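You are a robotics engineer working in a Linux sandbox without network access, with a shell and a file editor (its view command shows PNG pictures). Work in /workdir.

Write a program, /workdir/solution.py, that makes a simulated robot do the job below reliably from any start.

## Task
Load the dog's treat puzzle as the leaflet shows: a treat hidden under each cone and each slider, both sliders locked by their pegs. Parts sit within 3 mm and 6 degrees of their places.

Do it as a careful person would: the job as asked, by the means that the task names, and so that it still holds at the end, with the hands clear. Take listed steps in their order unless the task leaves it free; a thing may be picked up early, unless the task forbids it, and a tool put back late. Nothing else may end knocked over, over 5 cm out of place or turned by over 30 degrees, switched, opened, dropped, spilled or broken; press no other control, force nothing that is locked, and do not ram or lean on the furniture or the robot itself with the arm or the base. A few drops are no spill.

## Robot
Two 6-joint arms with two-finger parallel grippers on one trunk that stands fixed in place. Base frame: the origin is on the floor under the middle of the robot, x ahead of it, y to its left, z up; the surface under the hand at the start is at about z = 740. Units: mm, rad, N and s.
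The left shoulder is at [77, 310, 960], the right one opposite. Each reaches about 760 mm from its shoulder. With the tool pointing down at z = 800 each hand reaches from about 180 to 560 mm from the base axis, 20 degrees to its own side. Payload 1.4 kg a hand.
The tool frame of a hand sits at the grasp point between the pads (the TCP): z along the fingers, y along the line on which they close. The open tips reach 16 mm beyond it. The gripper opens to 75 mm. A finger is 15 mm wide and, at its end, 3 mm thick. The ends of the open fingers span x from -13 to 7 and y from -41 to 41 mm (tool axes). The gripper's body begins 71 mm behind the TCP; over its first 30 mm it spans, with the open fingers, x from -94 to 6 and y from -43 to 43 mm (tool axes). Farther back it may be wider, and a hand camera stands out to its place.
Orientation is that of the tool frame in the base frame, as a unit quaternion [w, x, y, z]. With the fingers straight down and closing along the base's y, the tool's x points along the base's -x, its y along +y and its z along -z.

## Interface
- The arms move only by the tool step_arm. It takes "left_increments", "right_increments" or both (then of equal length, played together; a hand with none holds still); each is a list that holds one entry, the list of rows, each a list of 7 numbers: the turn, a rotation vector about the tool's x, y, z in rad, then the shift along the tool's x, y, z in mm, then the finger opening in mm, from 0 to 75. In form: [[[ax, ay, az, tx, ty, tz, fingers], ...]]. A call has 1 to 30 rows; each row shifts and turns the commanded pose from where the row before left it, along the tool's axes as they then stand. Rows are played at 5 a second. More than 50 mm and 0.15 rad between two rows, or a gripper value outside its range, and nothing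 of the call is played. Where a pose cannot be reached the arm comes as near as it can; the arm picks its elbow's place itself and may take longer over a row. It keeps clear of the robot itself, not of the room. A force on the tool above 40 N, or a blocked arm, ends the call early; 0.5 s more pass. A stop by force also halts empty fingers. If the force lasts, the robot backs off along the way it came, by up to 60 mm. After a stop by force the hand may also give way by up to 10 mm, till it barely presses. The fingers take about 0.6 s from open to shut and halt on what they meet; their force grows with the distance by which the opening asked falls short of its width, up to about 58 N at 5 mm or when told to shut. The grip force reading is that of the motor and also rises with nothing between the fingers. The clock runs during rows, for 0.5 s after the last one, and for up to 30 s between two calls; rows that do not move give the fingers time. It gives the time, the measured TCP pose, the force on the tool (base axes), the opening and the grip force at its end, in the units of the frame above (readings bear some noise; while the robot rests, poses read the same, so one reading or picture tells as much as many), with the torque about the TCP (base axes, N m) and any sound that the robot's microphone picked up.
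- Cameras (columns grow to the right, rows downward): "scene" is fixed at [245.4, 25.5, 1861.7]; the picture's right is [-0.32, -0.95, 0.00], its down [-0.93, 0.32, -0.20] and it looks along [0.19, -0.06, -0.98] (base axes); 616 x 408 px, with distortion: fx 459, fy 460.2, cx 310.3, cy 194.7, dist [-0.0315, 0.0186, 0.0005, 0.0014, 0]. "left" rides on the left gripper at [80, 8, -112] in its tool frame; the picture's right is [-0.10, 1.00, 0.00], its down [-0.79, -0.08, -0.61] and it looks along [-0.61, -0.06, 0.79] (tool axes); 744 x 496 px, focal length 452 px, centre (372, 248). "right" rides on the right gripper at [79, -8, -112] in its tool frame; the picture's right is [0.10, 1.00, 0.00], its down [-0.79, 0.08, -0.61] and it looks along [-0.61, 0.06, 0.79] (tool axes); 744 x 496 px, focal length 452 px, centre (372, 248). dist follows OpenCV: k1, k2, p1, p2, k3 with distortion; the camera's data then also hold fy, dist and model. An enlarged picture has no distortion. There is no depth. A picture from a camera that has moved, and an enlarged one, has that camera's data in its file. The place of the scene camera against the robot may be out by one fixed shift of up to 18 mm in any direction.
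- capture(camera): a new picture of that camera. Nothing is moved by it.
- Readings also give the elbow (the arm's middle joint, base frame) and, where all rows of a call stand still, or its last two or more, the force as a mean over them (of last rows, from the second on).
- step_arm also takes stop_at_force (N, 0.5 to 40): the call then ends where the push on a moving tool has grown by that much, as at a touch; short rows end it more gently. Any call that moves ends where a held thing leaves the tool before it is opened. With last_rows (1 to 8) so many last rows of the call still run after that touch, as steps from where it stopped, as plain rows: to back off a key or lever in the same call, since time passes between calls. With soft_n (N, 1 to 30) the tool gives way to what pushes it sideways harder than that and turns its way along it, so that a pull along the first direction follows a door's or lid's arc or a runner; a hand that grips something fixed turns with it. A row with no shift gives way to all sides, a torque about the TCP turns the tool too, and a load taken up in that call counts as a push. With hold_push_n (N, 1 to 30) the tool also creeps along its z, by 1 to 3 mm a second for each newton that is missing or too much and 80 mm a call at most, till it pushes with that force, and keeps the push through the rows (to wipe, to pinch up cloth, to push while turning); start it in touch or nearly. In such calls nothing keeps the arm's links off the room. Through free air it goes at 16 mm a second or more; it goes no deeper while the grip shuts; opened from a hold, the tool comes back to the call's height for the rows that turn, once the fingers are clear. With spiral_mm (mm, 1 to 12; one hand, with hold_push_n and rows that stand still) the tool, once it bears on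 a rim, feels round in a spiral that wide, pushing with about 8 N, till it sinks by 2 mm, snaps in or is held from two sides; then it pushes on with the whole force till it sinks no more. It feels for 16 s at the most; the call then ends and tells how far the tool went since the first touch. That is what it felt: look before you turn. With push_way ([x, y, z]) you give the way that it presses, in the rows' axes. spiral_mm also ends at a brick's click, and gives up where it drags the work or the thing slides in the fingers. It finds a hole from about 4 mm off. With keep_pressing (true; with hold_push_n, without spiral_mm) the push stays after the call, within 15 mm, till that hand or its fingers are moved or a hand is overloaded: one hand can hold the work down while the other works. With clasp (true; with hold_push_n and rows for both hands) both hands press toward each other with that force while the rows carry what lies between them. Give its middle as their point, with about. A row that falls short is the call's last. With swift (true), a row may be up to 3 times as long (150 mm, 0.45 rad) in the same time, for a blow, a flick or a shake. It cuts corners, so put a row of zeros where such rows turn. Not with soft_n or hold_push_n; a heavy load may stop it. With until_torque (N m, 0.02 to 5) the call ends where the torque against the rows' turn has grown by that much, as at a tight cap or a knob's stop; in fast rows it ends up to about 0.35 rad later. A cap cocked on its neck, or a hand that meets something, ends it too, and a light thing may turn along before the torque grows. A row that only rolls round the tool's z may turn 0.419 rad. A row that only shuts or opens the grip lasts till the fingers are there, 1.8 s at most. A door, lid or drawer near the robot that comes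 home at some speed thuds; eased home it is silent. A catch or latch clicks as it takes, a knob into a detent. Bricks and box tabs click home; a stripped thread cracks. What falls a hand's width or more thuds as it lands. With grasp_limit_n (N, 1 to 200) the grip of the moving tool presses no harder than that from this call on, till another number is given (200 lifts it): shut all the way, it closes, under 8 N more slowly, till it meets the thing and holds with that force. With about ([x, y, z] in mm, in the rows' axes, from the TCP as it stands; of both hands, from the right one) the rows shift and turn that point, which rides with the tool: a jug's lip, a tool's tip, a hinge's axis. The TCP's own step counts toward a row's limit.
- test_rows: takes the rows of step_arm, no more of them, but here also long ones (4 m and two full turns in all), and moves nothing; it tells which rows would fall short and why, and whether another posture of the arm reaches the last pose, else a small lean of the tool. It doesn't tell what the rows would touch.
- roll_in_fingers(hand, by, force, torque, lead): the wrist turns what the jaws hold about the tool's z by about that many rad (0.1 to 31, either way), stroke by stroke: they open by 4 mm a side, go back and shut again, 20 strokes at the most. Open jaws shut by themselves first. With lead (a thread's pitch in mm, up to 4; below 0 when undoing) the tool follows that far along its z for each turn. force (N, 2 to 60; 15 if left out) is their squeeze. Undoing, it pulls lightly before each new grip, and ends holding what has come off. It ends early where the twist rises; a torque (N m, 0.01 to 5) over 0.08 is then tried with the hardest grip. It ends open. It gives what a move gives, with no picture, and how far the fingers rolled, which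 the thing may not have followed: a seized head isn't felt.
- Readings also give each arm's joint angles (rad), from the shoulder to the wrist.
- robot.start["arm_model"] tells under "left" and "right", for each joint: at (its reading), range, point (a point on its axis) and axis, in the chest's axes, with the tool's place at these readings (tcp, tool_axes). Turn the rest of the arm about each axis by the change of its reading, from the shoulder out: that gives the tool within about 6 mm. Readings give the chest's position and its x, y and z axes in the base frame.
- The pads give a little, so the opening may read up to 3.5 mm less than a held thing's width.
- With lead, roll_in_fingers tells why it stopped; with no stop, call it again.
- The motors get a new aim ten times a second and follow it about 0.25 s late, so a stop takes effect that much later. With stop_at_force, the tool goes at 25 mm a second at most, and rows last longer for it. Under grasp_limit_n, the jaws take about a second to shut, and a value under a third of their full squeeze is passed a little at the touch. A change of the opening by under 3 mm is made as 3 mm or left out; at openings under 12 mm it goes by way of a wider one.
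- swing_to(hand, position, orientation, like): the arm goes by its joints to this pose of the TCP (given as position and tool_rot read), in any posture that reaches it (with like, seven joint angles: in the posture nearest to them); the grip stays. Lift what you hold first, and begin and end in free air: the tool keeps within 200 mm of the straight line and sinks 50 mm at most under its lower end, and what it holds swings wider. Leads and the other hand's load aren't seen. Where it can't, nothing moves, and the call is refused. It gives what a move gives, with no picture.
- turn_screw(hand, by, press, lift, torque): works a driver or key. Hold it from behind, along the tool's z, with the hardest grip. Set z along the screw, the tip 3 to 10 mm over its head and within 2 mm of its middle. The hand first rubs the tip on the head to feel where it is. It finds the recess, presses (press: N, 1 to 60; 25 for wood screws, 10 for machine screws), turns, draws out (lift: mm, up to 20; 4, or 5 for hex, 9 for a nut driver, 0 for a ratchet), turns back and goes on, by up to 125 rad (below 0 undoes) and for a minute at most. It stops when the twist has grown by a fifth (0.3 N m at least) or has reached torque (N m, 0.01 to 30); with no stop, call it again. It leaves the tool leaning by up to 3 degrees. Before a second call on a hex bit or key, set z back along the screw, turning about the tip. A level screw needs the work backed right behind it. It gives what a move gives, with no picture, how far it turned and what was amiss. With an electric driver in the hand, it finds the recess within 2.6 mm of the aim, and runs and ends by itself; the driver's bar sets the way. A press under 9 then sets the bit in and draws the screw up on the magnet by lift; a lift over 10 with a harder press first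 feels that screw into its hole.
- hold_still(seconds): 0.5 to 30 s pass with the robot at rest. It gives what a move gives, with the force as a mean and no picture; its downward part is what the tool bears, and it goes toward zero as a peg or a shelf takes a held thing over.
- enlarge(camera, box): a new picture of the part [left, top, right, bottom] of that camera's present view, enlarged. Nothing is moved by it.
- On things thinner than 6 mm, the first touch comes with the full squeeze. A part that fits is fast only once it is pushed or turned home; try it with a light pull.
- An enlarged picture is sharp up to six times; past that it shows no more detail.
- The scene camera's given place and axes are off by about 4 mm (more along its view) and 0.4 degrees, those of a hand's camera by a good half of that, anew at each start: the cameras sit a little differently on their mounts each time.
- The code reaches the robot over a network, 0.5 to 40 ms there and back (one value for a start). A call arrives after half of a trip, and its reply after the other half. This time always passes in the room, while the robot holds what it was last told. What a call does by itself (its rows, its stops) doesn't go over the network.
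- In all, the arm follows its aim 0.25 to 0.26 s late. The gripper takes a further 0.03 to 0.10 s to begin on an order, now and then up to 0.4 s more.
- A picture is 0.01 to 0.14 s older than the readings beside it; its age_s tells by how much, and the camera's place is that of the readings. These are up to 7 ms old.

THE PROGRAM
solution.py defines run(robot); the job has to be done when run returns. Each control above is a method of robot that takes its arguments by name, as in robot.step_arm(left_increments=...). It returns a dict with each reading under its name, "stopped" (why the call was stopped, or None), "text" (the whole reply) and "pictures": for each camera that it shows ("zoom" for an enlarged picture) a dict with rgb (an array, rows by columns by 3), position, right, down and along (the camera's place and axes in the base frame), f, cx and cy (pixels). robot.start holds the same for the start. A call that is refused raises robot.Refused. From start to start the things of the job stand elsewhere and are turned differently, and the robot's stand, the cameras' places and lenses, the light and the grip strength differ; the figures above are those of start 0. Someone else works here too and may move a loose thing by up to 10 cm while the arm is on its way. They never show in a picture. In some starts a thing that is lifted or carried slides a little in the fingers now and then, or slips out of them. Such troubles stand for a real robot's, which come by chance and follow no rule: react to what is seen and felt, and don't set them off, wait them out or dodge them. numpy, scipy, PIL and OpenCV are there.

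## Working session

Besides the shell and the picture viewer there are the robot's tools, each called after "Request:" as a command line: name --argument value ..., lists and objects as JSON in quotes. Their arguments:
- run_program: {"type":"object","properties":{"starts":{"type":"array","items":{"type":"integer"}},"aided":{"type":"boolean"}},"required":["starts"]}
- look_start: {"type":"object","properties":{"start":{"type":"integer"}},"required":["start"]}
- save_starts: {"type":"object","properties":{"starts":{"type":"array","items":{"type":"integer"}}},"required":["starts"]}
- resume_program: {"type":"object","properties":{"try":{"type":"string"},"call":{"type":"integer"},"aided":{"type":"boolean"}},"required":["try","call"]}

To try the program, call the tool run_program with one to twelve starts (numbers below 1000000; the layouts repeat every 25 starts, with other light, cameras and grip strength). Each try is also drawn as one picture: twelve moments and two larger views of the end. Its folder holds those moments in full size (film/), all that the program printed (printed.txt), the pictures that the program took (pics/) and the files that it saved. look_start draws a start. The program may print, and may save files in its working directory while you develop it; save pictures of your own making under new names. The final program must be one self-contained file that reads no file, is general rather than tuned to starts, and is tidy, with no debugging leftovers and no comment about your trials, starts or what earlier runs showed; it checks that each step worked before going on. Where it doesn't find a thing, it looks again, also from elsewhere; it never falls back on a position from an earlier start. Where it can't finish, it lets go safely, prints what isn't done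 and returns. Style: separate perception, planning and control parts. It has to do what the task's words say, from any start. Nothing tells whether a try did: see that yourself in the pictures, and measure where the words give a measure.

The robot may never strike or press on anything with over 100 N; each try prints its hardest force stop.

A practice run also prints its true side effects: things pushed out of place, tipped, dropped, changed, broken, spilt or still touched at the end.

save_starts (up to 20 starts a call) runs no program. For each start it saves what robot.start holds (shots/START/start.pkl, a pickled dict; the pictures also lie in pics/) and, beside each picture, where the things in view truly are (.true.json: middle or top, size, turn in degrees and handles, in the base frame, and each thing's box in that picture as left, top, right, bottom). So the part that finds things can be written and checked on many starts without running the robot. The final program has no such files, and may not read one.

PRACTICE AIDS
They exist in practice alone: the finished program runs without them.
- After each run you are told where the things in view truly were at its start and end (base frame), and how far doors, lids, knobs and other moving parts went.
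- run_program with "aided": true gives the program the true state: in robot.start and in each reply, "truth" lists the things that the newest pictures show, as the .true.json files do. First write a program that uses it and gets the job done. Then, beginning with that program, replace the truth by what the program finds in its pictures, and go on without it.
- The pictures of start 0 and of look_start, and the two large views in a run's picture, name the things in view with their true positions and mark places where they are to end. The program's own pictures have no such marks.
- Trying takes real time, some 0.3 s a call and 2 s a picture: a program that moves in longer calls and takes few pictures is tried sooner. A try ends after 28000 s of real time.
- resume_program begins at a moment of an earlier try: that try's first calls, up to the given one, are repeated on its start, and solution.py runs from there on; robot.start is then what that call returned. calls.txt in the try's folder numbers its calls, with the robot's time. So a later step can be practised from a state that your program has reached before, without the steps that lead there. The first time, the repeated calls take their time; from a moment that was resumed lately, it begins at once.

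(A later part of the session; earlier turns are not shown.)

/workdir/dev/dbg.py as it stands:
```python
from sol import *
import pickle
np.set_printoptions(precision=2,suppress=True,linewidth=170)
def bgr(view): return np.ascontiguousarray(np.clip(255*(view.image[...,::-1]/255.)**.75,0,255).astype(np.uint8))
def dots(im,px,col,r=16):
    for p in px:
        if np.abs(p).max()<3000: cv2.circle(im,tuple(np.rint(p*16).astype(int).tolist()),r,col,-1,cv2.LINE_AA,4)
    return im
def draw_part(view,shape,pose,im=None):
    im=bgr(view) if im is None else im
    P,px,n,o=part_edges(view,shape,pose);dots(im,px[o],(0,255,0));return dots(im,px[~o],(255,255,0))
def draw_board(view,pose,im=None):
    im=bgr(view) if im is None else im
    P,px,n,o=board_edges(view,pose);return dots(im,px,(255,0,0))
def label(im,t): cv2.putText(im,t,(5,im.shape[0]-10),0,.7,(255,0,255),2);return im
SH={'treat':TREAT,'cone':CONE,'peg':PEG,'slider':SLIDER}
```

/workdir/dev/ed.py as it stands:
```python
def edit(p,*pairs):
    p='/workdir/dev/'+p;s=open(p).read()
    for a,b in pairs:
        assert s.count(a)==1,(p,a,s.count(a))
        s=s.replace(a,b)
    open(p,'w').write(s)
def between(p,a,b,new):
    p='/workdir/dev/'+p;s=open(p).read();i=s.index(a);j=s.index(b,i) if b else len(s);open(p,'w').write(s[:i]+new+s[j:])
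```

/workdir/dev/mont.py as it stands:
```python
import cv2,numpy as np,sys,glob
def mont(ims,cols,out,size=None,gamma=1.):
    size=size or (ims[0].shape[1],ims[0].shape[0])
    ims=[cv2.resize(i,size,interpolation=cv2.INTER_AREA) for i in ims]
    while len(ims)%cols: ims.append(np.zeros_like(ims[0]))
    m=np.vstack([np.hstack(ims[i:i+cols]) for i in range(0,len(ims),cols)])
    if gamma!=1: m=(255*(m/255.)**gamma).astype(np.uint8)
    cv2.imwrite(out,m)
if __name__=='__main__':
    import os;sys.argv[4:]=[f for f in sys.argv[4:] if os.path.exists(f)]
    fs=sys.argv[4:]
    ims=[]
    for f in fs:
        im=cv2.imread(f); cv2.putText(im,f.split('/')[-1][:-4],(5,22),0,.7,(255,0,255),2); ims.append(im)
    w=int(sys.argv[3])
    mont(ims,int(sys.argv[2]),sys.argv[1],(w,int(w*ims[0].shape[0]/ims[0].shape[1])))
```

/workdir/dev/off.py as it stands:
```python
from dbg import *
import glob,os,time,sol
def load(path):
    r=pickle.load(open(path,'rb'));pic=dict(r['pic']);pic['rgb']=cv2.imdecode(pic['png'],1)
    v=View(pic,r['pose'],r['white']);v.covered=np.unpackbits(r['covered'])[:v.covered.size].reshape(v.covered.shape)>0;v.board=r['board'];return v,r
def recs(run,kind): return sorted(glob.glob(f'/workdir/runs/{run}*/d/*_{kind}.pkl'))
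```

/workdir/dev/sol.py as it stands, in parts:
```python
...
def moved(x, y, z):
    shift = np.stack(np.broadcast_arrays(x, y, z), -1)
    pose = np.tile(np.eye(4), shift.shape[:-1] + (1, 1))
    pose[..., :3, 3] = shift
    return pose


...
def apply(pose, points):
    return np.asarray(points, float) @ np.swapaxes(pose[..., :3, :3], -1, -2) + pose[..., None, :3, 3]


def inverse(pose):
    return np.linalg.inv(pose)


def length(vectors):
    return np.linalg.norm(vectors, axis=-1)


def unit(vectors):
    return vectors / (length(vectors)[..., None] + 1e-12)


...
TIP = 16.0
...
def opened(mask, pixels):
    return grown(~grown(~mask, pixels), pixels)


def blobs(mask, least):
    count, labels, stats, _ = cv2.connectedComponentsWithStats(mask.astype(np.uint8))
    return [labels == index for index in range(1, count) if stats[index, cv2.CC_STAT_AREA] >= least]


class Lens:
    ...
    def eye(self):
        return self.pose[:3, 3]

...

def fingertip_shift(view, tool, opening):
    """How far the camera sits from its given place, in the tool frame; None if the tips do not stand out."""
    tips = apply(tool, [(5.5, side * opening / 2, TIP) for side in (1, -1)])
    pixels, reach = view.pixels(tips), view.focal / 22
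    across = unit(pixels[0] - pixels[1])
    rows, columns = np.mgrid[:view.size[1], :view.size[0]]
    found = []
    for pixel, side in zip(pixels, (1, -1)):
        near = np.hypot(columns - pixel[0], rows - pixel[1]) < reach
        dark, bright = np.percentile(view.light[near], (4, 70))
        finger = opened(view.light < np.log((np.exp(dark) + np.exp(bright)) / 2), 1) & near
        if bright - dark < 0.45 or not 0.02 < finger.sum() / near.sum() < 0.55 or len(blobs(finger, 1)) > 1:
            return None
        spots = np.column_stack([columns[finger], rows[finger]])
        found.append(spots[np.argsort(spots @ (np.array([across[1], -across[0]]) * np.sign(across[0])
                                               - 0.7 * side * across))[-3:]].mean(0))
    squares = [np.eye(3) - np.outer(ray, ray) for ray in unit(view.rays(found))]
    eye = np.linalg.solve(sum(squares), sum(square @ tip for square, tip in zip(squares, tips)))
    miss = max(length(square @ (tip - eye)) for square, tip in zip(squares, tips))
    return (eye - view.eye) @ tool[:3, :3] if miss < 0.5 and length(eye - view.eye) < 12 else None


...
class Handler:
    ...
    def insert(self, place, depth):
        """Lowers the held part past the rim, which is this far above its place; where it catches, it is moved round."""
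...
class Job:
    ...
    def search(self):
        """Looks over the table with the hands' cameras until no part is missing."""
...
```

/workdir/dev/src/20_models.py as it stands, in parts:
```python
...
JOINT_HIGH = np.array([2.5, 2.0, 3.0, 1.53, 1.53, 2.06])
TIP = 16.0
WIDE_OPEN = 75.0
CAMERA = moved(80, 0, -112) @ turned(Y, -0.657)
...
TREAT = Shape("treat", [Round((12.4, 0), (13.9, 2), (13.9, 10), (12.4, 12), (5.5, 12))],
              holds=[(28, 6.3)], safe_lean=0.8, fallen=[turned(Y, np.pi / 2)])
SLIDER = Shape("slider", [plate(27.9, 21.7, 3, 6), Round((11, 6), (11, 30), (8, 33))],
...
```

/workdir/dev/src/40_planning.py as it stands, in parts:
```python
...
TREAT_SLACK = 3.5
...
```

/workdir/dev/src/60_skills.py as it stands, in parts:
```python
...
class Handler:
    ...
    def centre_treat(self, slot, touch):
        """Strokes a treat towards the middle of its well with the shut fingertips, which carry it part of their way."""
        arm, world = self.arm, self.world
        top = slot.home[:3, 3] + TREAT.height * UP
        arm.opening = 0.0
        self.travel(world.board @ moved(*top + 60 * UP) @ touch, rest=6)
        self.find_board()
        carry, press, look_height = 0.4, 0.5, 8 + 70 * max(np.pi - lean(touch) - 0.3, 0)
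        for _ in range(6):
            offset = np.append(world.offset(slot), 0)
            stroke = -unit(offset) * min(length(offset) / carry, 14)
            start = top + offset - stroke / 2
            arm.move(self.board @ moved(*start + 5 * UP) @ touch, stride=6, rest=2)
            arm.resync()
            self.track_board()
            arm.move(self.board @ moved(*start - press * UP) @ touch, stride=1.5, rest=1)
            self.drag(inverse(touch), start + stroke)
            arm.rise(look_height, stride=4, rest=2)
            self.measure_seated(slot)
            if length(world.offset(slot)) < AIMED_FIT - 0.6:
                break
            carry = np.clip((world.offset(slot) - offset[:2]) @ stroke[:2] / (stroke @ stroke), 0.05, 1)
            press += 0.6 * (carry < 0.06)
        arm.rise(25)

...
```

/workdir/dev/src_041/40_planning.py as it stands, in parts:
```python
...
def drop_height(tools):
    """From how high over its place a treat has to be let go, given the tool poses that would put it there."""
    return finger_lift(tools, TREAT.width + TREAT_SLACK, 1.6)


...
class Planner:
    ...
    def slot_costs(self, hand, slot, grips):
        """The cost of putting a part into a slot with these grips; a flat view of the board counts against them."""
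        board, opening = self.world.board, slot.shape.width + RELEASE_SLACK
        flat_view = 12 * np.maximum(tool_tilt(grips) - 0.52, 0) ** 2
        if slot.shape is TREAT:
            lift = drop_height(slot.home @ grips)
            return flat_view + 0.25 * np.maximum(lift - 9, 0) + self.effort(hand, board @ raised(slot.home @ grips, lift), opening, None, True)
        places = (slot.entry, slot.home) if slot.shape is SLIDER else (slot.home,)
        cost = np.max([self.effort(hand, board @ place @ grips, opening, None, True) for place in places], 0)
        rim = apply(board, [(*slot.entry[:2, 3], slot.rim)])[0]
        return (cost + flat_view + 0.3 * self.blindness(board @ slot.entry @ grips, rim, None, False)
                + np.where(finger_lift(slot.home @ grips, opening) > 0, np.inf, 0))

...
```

View /tmp/m.png

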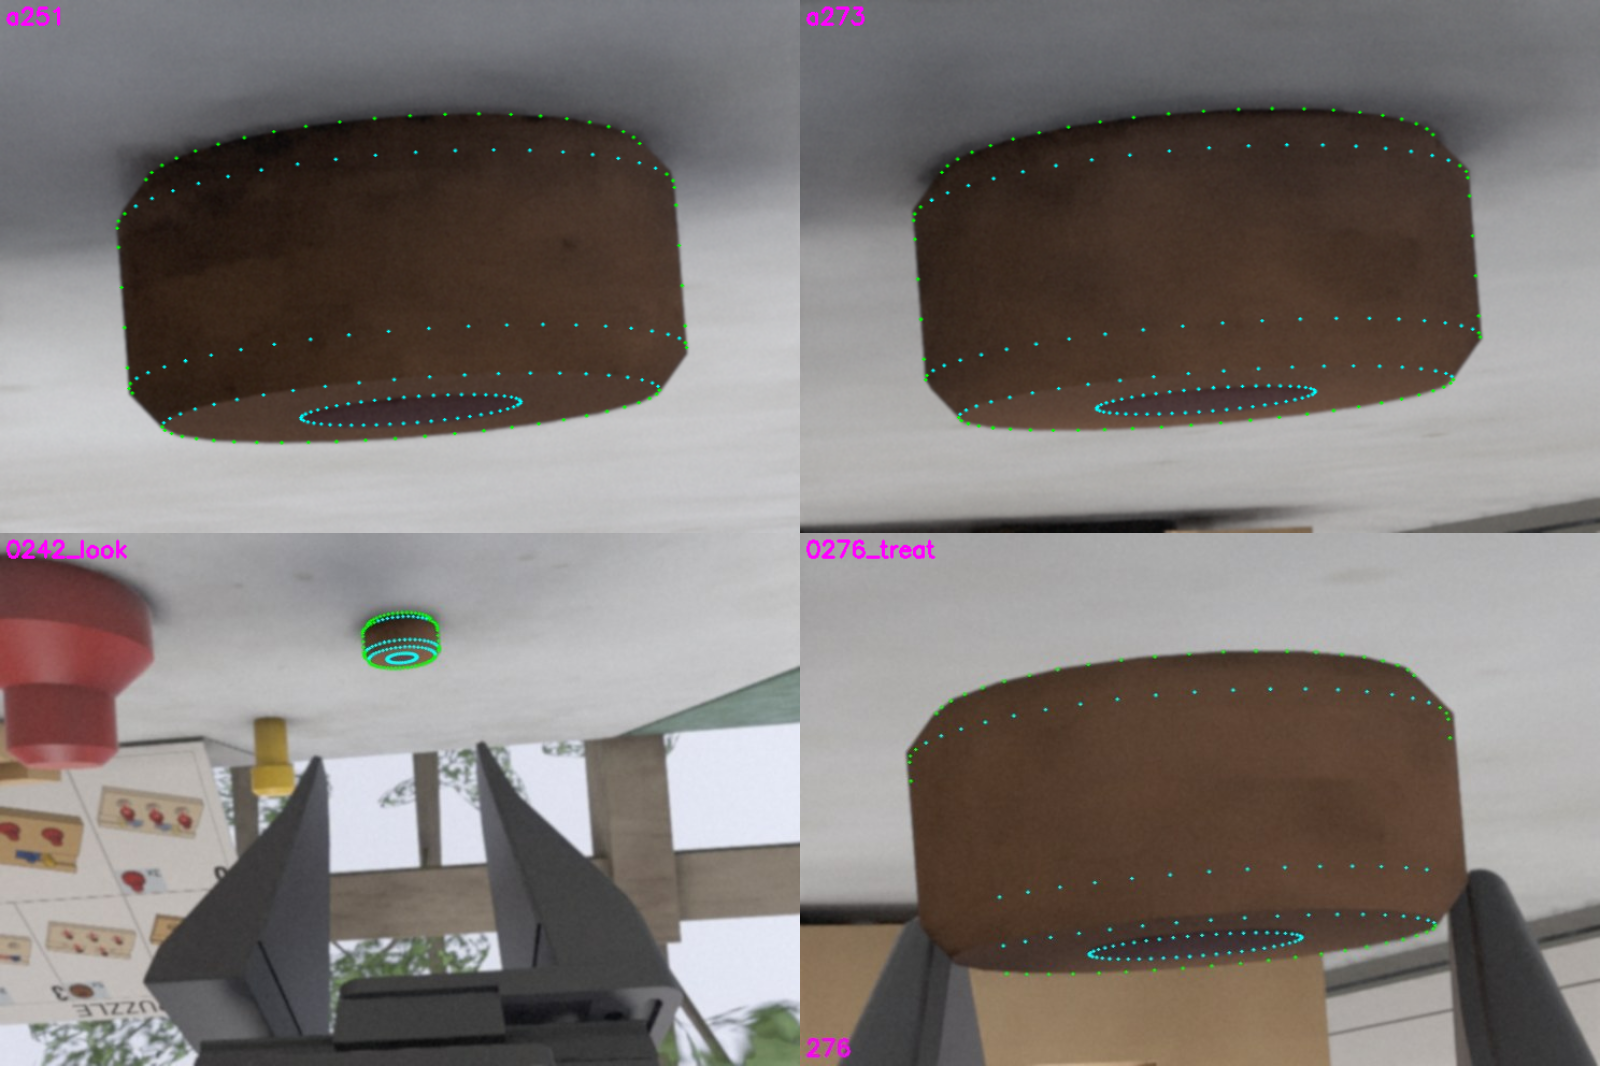

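```bash
cd /workdir/dev; grep -n "tips" ../runs/041_start*/log.txt | cut -c1-120; ls ../runs/041_start85/d | grep tips; python3 mont.py /tmp/m.png 2 800 ../runs/041_start85/d/*tips.jpg
```

```text
../runs/041_start75/log.txt:6:[9]  tips [-0.77 -2.71  0.91]
../runs/041_start75/log.txt:19:[28]  tips [-1.12  1.16  2.74]
../runs/041_start76/log.txt:6:[9]  tips [-1.38  1.88  4.39]
../runs/041_start76/log.txt:19:[27]  tips [-0.88 -0.66  0.33]
../runs/041_start77/log.txt:6:[9]  tips [ 0.5   1.69 -1.04]
../runs/041_start77/log.txt:19:[28]  tips [-3.22 -1.67  2.29]
../runs/041_start78/log.txt:6:[9]  tips [ 3.11 -1.62  1.57]
../runs/041_start78/log.txt:19:[27]  tips [0.29 0.74 0.66]
../runs/041_start79/log.txt:6:[9]  tips [-0.61  1.3   4.28]
../runs/041_start79/log.txt:19:[27]  tips [-0.49 -0.11  4.04]
../runs/041_start80/log.txt:6:[9]  tips [ 0.01 -1.6   1.73]
../runs/041_start80/log.txt:19:[28]  tips [ 1.33 -0.47  2.48]
../runs/041_start81/log.txt:6:[9]  tips [-3.06 -1.44  6.62]
../runs/041_start81/log.txt:19:[27]  tips [-0.86  0.62  3.56]
../runs/041_start82/log.txt:6:[9]  tips [ 1.17 -4.1  -1.73]
../runs/041_start82/log.txt:19:[27]  tips [-2.35  0.54  4.64]
../runs/041_start83/log.txt:6:[9]  tips [2.43 0.4  4.47]
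../runs/041_start83/log.txt:19:[28]  tips [-1.85 -0.55  3.76]
../runs/041_start84/log.txt:6:[9]  tips [ 1.01  1.16 -1.05]
../runs/041_start84/log.txt:19:[28]  tips [ 2.46 -4.54 -3.05]
../runs/041_start85/log.txt:6:[9]  tips None
../runs/041_start85/log.txt:8:[12]  tips None
../runs/041_start85/log.txt:10:[15]  tips None
../runs/041_start85/log.txt:12:[18]  tips None
../runs/041_start85/log.txt:25:[37]  tips [-3.96 -1.34  3.42]
../runs/041_start86/log.txt:6:[9]  tips [-4.    1.46  1.76]
../runs/041_start86/log.txt:19:[27]  tips [ 4.39  0.58 -1.91]
0009_tips.jpg
0009_tips.pkl
0012_tips.jpg
0012_tips.pkl
0015_tips.jpg
0015_tips.pkl
0018_tips.jpg
0018_tips.pkl
0037_tips.jpg
0037_tips.pkl
```

View /tmp/m.png

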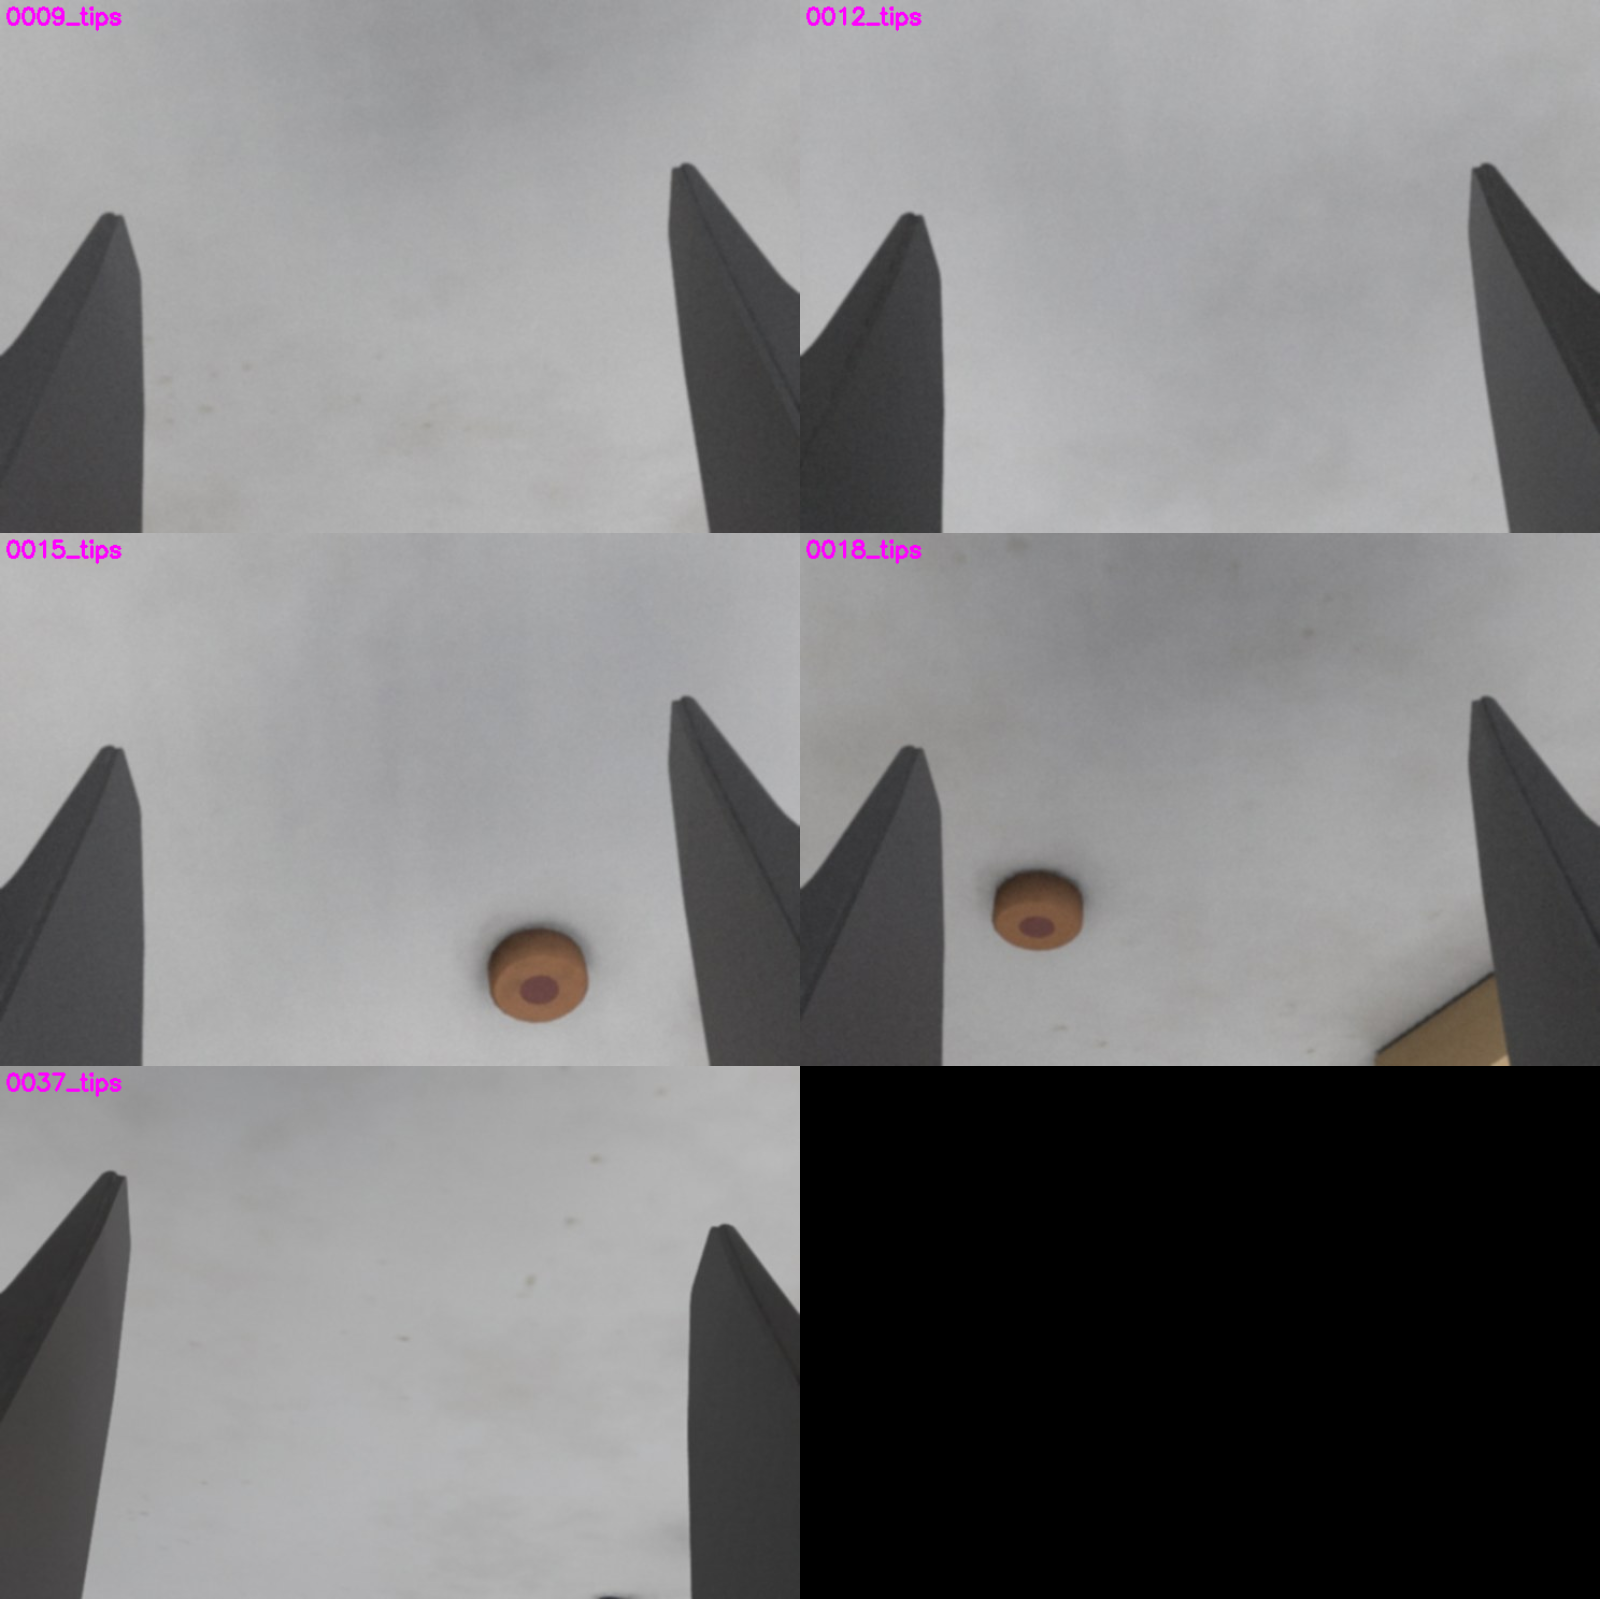

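```bash
cd /workdir/dev; cat > /tmp/t1.py <<'EOF'
import sys; sys.path.insert(0,'/workdir/dev')
from off import *
import glob
def dbg(view, tool, opening):
    tips = apply(tool, [(5.5, side * opening / 2, TIP) for side in (1, -1)])
    pixels, reach = view.pixels(tips), view.focal / 22
    across = unit(pixels[0] - pixels[1])
    rows, columns = np.mgrid[:view.size[1], :view.size[0]]
    found = [];o=[]
    for pixel, side in zip(pixels, (1, -1)):
        near = np.hypot(columns - pixel[0], rows - pixel[1]) < reach
        dark, bright = np.percentile(view.light[near], (4, 70))
        finger = opened(view.light < np.log((np.exp(dark) + np.exp(bright)) / 2), 1) & near
        o.append((pixel.round(),round(reach),round(bright-dark,2),round(finger.sum()/near.sum(),3),len(blobs(finger,1))))
    return o
for f in sorted(glob.glob('/workdir/runs/041_start8[15]/d/*tips.pkl')):
    view,rec=load(f)
    print(f[-25:],dbg(view,rec['tool'],rec['opening']))
EOF
python3 /tmp/t1.py; grep -l "tips None" ../runs/0[23]*/log.txt ../runs/04*/log.txt; ls ../runs/*/d/*tips.pkl | wc -l
```

```text
1_start81/d/0009_tips.pkl [(array([634., 115.]), 47, np.float64(1.29), np.float64(0.125), 1), (array([105., 161.]), 47, np.float64(1.22), np.float64(0.209), 1)]
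1_start81/d/0027_tips.pkl [(array([640., 161.]), 47, np.float64(1.53), np.float64(0.199), 1), (array([111., 116.]), 47, np.float64(1.28), np.float64(0.157), 1)]
1_start85/d/0009_tips.pkl [(array([634., 116.]), 47, np.float64(0.1), np.float64(0.11), 5), (array([105., 162.]), 47, np.float64(0.13), np.float64(0.044), 1)]
1_start85/d/0012_tips.pkl [(array([634., 116.]), 47, np.float64(0.15), np.float64(0.045), 1), (array([105., 162.]), 47, np.float64(0.12), np.float64(0.043), 1)]
1_start85/d/0015_tips.pkl [(array([634., 116.]), 47, np.float64(0.12), np.float64(0.043), 1), (array([105., 162.]), 47, np.float64(0.15), np.float64(0.045), 1)]
1_start85/d/0018_tips.pkl [(array([634., 116.]), 47, np.float64(0.12), np.float64(0.121), 5), (array([105., 162.]), 47, np.float64(0.15), np.float64(0.045), 1)]
1_start85/d/0037_tips.pkl [(array([641., 160.]), 47, np.float64(1.53), np.float64(0.234), 1), (array([112., 116.]), 47, np.float64(1.46), np.float64(0.342), 1)]
../runs/029_start1/log.txt
../runs/029_start3/log.txt
../runs/029_start5/log.txt
../runs/029_start6/log.txt
../runs/030_start11/log.txt
../runs/031_start11/log.txt
../runs/041_start85/log.txt
181
```

```bash
cd /workdir/dev; grep -n "^def blobs" -A10 src/30_perception.py; cp sol.py /tmp/sol_old.py; cat > p1.py <<'EOF'
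from ed import *
between('src/30_perception.py','def fingertip_shift(view','    squares = [np.eye(3)','''def dark_end(view, pixel, reach, way):
    """The pixel at which the largest dark patch within reach of a pixel ends in this direction; None if none stands out."""
    rows, columns = np.mgrid[:view.size[1], :view.size[0]]
    near = np.hypot(columns - pixel[0], rows - pixel[1]) < reach
    dark, bright = np.percentile(view.light[near], (1.5, 80))
    patches = blobs(opened(view.light < np.log((np.exp(dark) + np.exp(bright)) / 2), 1) & near, 20)
    if bright - dark < 0.45 or not patches:
        return None
    patch = max(patches, key=np.sum)
    spots = np.column_stack([columns[patch], rows[patch]])
    return spots[np.argsort(spots @ way)[-3:]].mean(0)


def fingertip_shift(view, tool, opening):
    """How far the camera sits from its given place, in the tool frame; None if the tips do not stand out."""
    tips = apply(tool, [(5.5, side * opening / 2, TIP) for side in (1, -1)])
    found = list(view.pixels(tips))
    across = unit(found[0] - found[1])
    for reach, side in itertools.product((view.focal / 10, view.focal / 22), (1, -1)):
        way = np.array([across[1], -across[0]]) * np.sign(across[0]) - 0.7 * side * across
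        found[side < 0] = dark_end(view, found[side < 0], reach, way)
        if found[side < 0] is None:
            return None
''')
edit('src/30_perception.py',("length(eye - view.eye) < 12 else None","length(eye - view.eye) < 16 else None"))
EOF
python3 p1.py; sed -n '/^def dark_end/,/^def enlarged/p' src/30_perception.py; cat ed.py
```

```text
22:def blobs(mask, least):
23-    count, labels, stats, _ = cv2.connectedComponentsWithStats(mask.astype(np.uint8))
24-    return [labels == index for index in range(1, count) if stats[index, cv2.CC_STAT_AREA] >= least]
25-
26-
27-class Lens:
28-    """A pinhole camera at a pose in the world."""
29-
30-    def __init__(self, picture, pose):
31-        self.pose, self.focal = pose, float(picture["f"])
32-        self.centre = np.array([picture["cx"], picture["cy"]]) - 0.5
def dark_end(view, pixel, reach, way):
    """The pixel at which the largest dark patch within reach of a pixel ends in this direction; None if none stands out."""
    rows, columns = np.mgrid[:view.size[1], :view.size[0]]
    near = np.hypot(columns - pixel[0], rows - pixel[1]) < reach
    dark, bright = np.percentile(view.light[near], (1.5, 80))
    patches = blobs(opened(view.light < np.log((np.exp(dark) + np.exp(bright)) / 2), 1) & near, 20)
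    if bright - dark < 0.45 or not patches:
        return None
    patch = max(patches, key=np.sum)
    spots = np.column_stack([columns[patch], rows[patch]])
    return spots[np.argsort(spots @ way)[-3:]].mean(0)


def fingertip_shift(view, tool, opening):
    """How far the camera sits from its given place, in the tool frame; None if the tips do not stand out."""
    tips = apply(tool, [(5.5, side * opening / 2, TIP) for side in (1, -1)])
    found = list(view.pixels(tips))
    across = unit(found[0] - found[1])
    for reach, side in itertools.product((view.focal / 10, view.focal / 22), (1, -1)):
        way = np.array([across[1], -across[0]]) * np.sign(across[0]) - 0.7 * side * across
        found[side < 0] = dark_end(view, found[side < 0], reach, way)
        if found[side < 0] is None:
            return None
    squares = [np.eye(3) - np.outer(ray, ray) for ray in unit(view.rays(found))]
    eye = np.linalg.solve(sum(squares), sum(square @ tip for square, tip in zip(squares, tips)))
    miss = max(length(square @ (tip - eye)) for square, tip in zip(squares, tips))
    return (eye - view.eye) @ tool[:3, :3] if miss < 0.5 and length(eye - view.eye) < 16 else None


def enlarged(robot, camera, lens, points):
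def edit(p,*pairs):
    p='/workdir/dev/'+p;s=open(p).read()
    for a,b in pairs:
        assert s.count(a)==1,(p,a,s.count(a))
        s=s.replace(a,b)
    open(p,'w').write(s)
def between(p,a,b,new):
    p='/workdir/dev/'+p;s=open(p).read();i=s.index(a);j=s.index(b,i) if b else len(s);open(p,'w').write(s[:i]+new+s[j:])
```

```bash
cd /workdir/dev; cat > p1.py <<'EOF'
from ed import *
between('src/30_perception.py','    found = list(view.pixels(tips))','    squares = [np.eye(3)','''    pixels, found = view.pixels(tips), []
    across = unit(pixels[0] - pixels[1])
    for pixel, side in zip(pixels, (1, -1)):
        way = np.array([across[1], -across[0]]) * np.sign(across[0]) - 0.7 * side * across
        for reach in (view.focal / 10, view.focal / 22):
            pixel = dark_end(view, pixel, reach, way)
            if pixel is None:
                return None
        found.append(pixel)
''')
EOF
python3 p1.py; python3 build.py; cat > /tmp/t1.py <<'EOF'
import sys; sys.path.insert(0,'/workdir/dev'); sys.path.insert(0,'/tmp')
from off import *
import glob, sol_old
rng=np.random.default_rng(0)
bad=0;n=0;D_=[];ok=0;tot=0
for f in sorted(glob.glob('/workdir/runs/*/d/*tips.pkl')):
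    try: view,rec=load(f)
    except Exception as e: print(f,e);continue
    a=sol_old.fingertip_shift(view,rec['tool'],rec['opening']);b=fingertip_shift(view,rec['tool'],rec['opening'])
    n+=1
    if a is None or b is None or length(a-b)>0.4: print(f[14:],a,b)
    if b is not None:
        D_.append(b)
        for k in range(2):
            d=unit(rng.normal(size=3))*9
            c=fingertip_shift(view,rec['tool']@moved(*(d-b)),rec['opening']); tot+=1
            ok+= c is not None and length(c-(b+(b-d)*0 - (d-b)*0))<99 and min(length(c-d),length(c-(2*b-d)))<0.6
print(n,ok,tot,np.mean(D_,0),np.std(D_,0),np.abs(D_).max(0))
EOF
python3 /tmp/t1.py
```

```text
012_start0/d/0009_tips.pkl [1.29 2.1  0.74] None
013_start0/d/0009_tips.pkl [1.29 2.1  0.74] None
014_start0/d/0009_tips.pkl [1.29 2.1  0.74] None
015_start0/d/0009_tips.pkl [1.29 2.1  0.74] None
016_start0/d/0009_tips.pkl None None
017_start0/d/0009_tips.pkl [1.29 2.1  0.74] None
024_start0/d/0009_tips.pkl [1.29 2.1  0.74] None
029_start1/d/0009_tips.pkl None [-1.52 -1.71  4.21]
029_start1/d/0024_tips.pkl None None
029_start3/d/0023_tips.pkl None None
029_start5/d/0023_tips.pkl None None
029_start6/d/0023_tips.pkl None None
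030_start11/d/0009_tips.pkl None [ 0.59 -3.65  4.31]
030_start11/d/0012_tips.pkl None [ 0.78 -3.57  4.11]
030_start11/d/0015_tips.pkl None [ 0.59 -3.65  4.31]
030_start11/d/0018_tips.pkl None [ 0.59 -3.65  4.31]
030_start11/d/0038_tips.pkl None [ 0.59 -3.65  4.31]
030_start11/d/0041_tips.pkl None [ 0.59 -3.65  4.31]
030_start11/d/0044_tips.pkl None [ 0.59 -3.65  4.31]
030_start11/d/0047_tips.pkl None [ 0.59 -3.65  4.31]
030_start11/d/0067_tips.pkl None [ 0.59 -3.65  4.31]
030_start11/d/0070_tips.pkl None [ 0.44 -3.59  4.54]
030_start11/d/0073_tips.pkl None [ 0.44 -3.59  4.54]
030_start11/d/0076_tips.pkl None [ 0.59 -3.65  4.31]
030_start11/d/0096_tips.pkl None [ 0.59 -3.65  4.31]
030_start11/d/0099_tips.pkl None [ 0.59 -3.65  4.31]
030_start11/d/0102_tips.pkl None [ 0.44 -3.59  4.54]
030_start11/d/0105_tips.pkl None [ 0.59 -3.65  4.31]
030_start11/d/0125_tips.pkl None [ 0.59 -3.65  4.31]
030_start11/d/0128_tips.pkl None [ 0.59 -3.65  4.31]
030_start11/d/0131_tips.pkl None [ 0.78 -3.57  4.11]
030_start11/d/0134_tips.pkl None [ 0.59 -3.65  4.31]
030_start11/d/0154_tips.pkl None [ 0.59 -3.65  4.31]
030_start11/d/0157_tips.pkl None [ 0.59 -3.65  4.31]
030_start11/d/0160_tips.pkl None [ 0.59 -3.65  4.31]
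030_start11/d/0163_tips.pkl None [ 0.59 -3.65  4.31]
030_start11/d/0183_tips.pkl None [ 0.55 -3.68  4.39]
030_start11/d/0186_tips.pkl None [ 0.59 -3.65  4.31]
030_start11/d/0189_tips.pkl None [ 0.59 -3.65  4.31]
030_start11/d/0192_tips.pkl None [ 0.59 -3.65  4.31]
030_start11/d/0212_tips.pkl None [ 0.59 -3.65  4.31]
030_start11/d/0215_tips.pkl None [ 0.59 -3.65  4.31]
030_start11/d/0218_tips.pkl None [ 0.59 -3.65  4.31]
030_start11/d/0221_tips.pkl None [ 0.59 -3.65  4.31]
030_start11/d/0241_tips.pkl None [ 0.59 -3.65  4.31]
030_start11/d/0244_tips.pkl None [ 0.44 -3.59  4.54]
030_start11/d/0247_tips.pkl None [ 0.64 -3.51  4.34]
030_start11/d/0250_tips.pkl None [ 0.59 -3.65  4.31]
030_start11/d/0270_tips.pkl None [ 0.59 -3.65  4.31]
030_start11/d/0273_tips.pkl None [ 0.59 -3.65  4.31]
030_start11/d/0276_tips.pkl None [ 0.78 -3.57  4.11]
030_start11/d/0279_tips.pkl None [ 0.59 -3.65  4.31]
031_start11/d/0009_tips.pkl None [ 0.59 -3.65  4.31]
031_start11/d/0012_tips.pkl None [ 0.78 -3.57  4.11]
031_start11/d/0015_tips.pkl None [ 0.59 -3.65  4.31]
031_start11/d/0018_tips.pkl None [ 0.59 -3.65  4.31]
041_start85/d/0009_tips.pkl None [ 6.66  0.7  -0.25]
041_start85/d/0012_tips.pkl None [ 6.66  0.7  -0.25]
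041_start85/d/0015_tips.pkl None [ 6.7   0.7  -0.24]
041_start85/d/0018_tips.pkl None [ 6.7   0.7  -0.24]
181 332 340 [-0.37 -1.03  2.63] [2.2  2.25 2.23] [6.7  4.54 8.35]
```

```bash
cd /workdir/dev; R=../runs; python3 mont.py /tmp/m.png 3 520 $R/012_start0/d/0009_tips.jpg $R/016_start0/d/0009_tips.jpg $R/029_start1/d/0024_tips.jpg $R/029_start3/d/0023_tips.jpg $R/029_start5/d/0023_tips.jpg $R/029_start6/d/0023_tips.jpg; cat > /tmp/t2.py <<'EOF'
import sys; sys.path.insert(0,'/workdir/dev')
from off import *
import glob,re
U={}
for f in sorted(glob.glob('/workdir/runs/*/d/*tips.pkl')):
    view,rec=load(f)
    k=(re.search(r'start(\d+)',f).group(1),(inverse(rec['tool'])@view.pose)[1,3]>0)
    if k in U: continue
    b=fingertip_shift(view,rec['tool'],rec['opening'])
    if b is not None: U[k]=b
A=np.array(list(U.values()));print(len(A),A.mean(0),A.std(0))
EOF
python3 /tmp/t2.py
```

```text
82 [-0.7  -0.19  2.08] [2.2  1.81 2.32]
```

View /tmp/m.png

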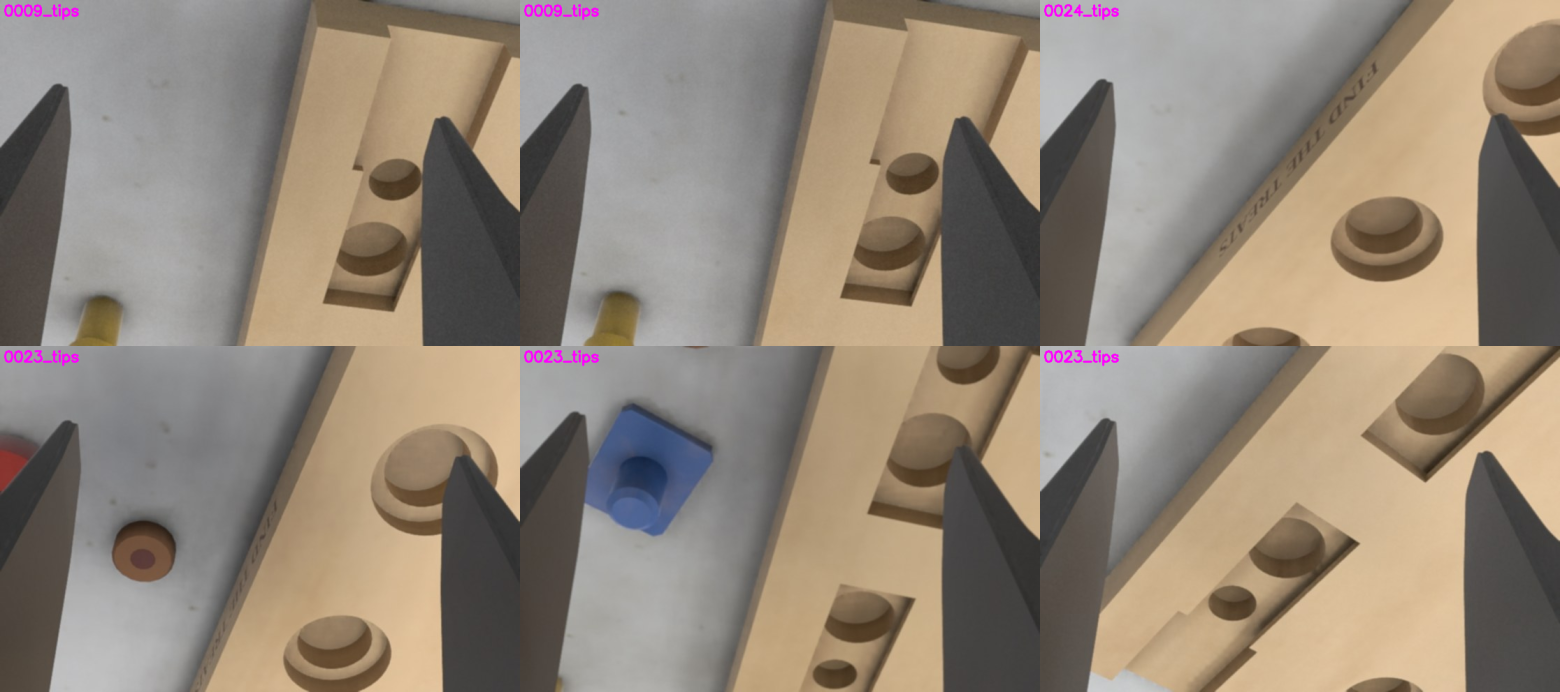

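```bash
cd /workdir/dev; cp src_041/40_planning.py src/40_planning.py; cat > p1.py <<'EOF'
from ed import *
edit('src/40_planning.py',('TREAT.width + TREAT_SLACK, 1.6)','TREAT.width + TREAT_SLACK, 1.5)'),('np.maximum(lift - 9, 0)','np.maximum(lift - 9.6, 0)'))
edit('src/20_models.py',('holds=[(28, 6.3)]','holds=[(28, 5.1)]'))
edit('src/60_skills.py',('carry, press, look_height = 0.4, 0.5,','carry, press, look_height = 0.4, 1.5,'))
edit('src/30_perception.py',('(5.5, side * opening / 2, TIP) for side','(5.5, side * (opening / 2 + TIP_ROUNDING), TIP) for side'))
edit('src/20_models.py',('TIP = 16.0\n','TIP, TIP_ROUNDING = 16.0, 0.55\n'))
EOF
python3 p1.py; python3 build.py e2; python3 /tmp/t2.py; diff -r src src_041 | grep -c '^[<>]'; cat e2.py
```

```text
82 [ 0.37 -0.2   0.23] [2.22 1.81 2.35]
49
from trc import *
def run(robot):
    sol.run(Proxy(robot))
```

```bash
cd /workdir/dev; grep -n "" ../runs/041_start81/log.txt | sed -n '/\[18[5-9]\]/,/\[215\]/p' | cut -c1-260 | head -50; R=../runs/041_start81/d; ls $R | grep -E '^0(18|19|20)'
```

```text
195:[185]  seated scene treat 167/176 score 163 cov 1.00 [-47.85  49.45   8.3 ] 0.0
196:[185]  seated scene treat 162/176 score 161 cov 1.00 [-96.19 -50.33   8.3 ] -0.0
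197:[185]  seated scene treat 158/170 score 158 cov 1.00 [ -0.47 -49.4    8.3 ] -0.0
198:[185]  seated scene treat 158/176 score 161 cov 1.00 [ 93.24 -51.25   8.3 ] -0.0
199:[185] SURVEY board [ 440.35 -151.19] 155.1 [('t', 208, 75), ('s', 610, -368), ('s', 621, 69), ('p', 510, -358), ('p', 619, 235), ('c', 607, -469), ('c', 474, 78), ('c', 468, 188)] placed t[ 0.1 -0.5] t[-0.5  0.6] t[-1.8 -1.2] t[-1.2 -0.3]
200:[185]   TRUTH board [434.0, -164.0, 756.0] 155.0 treat [-95.3 -51.1  14. ] t0; treat [ 94.3 -50.9  14. ] t0; treat [ -0.  -49.7  14. ] t0; treat [-47.4  49.6  14. ] t0
201:[185] TRANSFER ('right', 'treat', array([207.61,  75.02, 740.  ]), 'tilt', -15, 'treat under slider 2', np.float64(1.51))
202:[185] PICK
203:[187]   step r n=15 t=277  F=[-1.1 -0.7 -0.1] w=48.4 g=0.0 lag [-0.46 -0.01  1.09] q [ 56.  40.  94.  49. -13.  73.]
204:[188]  slide [-2.56  1.15 -1.15] 1.0
205:[189]  fit treat 147/171 [ 0.55  0.36 -0.01 -1.2   0.25  5.94] at [203.85  76.41 744.79]
206:[190]   step r n=8 t=280  F=[ 0.5 -0.6  1.3] w=48.4 g=0.0 lag [ 0.32 -0.17  1.02] q [ 57.  43.  96.  44. -13.  74.]
207:[191]  fit treat 153/172 [ 0.28  0.06 -0.02 -1.48  0.52  0.34] at [202.37  76.93 745.12]
208:[192]   step r n=8 t=282  F=[-0.2 -0.1  0.2] w=48.4 g=0.1 lag [0.38 0.27 1.36] q [ 58.  45.  97.  40. -14.  74.]
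209:[193]  fit treat 52/172 [-0.05 -0.1  -0.02  0.03  0.2   0.12] at [202.39  77.13 745.24]
210:[193] SETBACK the treat is not where it should be
211:[194]   step r n=8 t=285  F=[ 0.6  0.2 -1. ] w=48.4 g=0.1 lag [ 1.16 -0.3  -0.62] q [ 58.  41.  96.  46. -14.  74.]
212:[196]   step r n=11 t=294  F=[-0.1 -1.1  0.2] w=48.4 g=0.0 lag [-0.    1.06  0.69] q [-90. -12. 118.  63.   0.   0.]
213:[204]  seated scene treat 161/176 score 162 cov 1.00 [-47.89  49.42   8.31] 0.0
214:[204]  seated scene treat 157/176 score 160 cov 1.00 [-96.18 -50.34   8.3 ] -0.0
215:[204]  seated scene treat 156/170 score 159 cov 1.00 [ -0.47 -49.4    8.3 ] -0.0
216:[204]  seated scene treat 157/176 score 161 cov 1.00 [ 93.24 -51.25   8.3 ] -0.0
217:[204] SURVEY board [ 440.35 -151.18] 155.1 [('t', 208, 75), ('s', 610, -368), ('s', 621, 69), ('p', 510, -358), ('p', 619, 235), ('c', 607, -469), ('c', 474, 78), ('c', 468, 188)] placed t[ 0.1 -0.6] t[-0.5  0.6] t[-1.8 -1.3] t[-1.2 -0.3]
218:[204]   TRUTH board [434.0, -164.0, 756.0] 155.0 treat [-95.3 -51.1  14. ] t0; treat [ 94.3 -50.9  14. ] t0; treat [ -0.  -49.7  14. ] t0; treat [-47.4  49.6  14. ] t0
219:[205]   step l n=19 t=307  F=[-0.1  0.   0.3] w=74.9 g=0.0 lag [-0.7   0.42  0.67] q [-32.   2. 129.  38.   4.  25.]
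220:[206] EXAMINED left treat [207.61  75.02 746.  ] axis [0. 0. 1.] False
221:[206] SETBACK no loose treat is to be seen
222:[207]   step l n=13 t=310  F=[-1.3 -1.1 -0.3] w=74.9 g=0.1 lag [0.84 0.3  0.19] q [  0. -11. 117.  63.   0.   1.]
223:[215]  seated scene treat 161/176 score 162 cov 1.00 [-47.88  49.42   8.31] 0.0
0181_scene.jpg
0181_scene.pkl
0185_scene.jpg
0185_scene.pkl
0188_look.jpg
0188_look.pkl
0189_part.pkl
0189_treat.jpg
0191_part.pkl
0191_treat.jpg
0193_part.pkl
0193_treat.jpg
0200_scene.jpg
0200_scene.pkl
0204_scene.jpg
0204_scene.pkl
```

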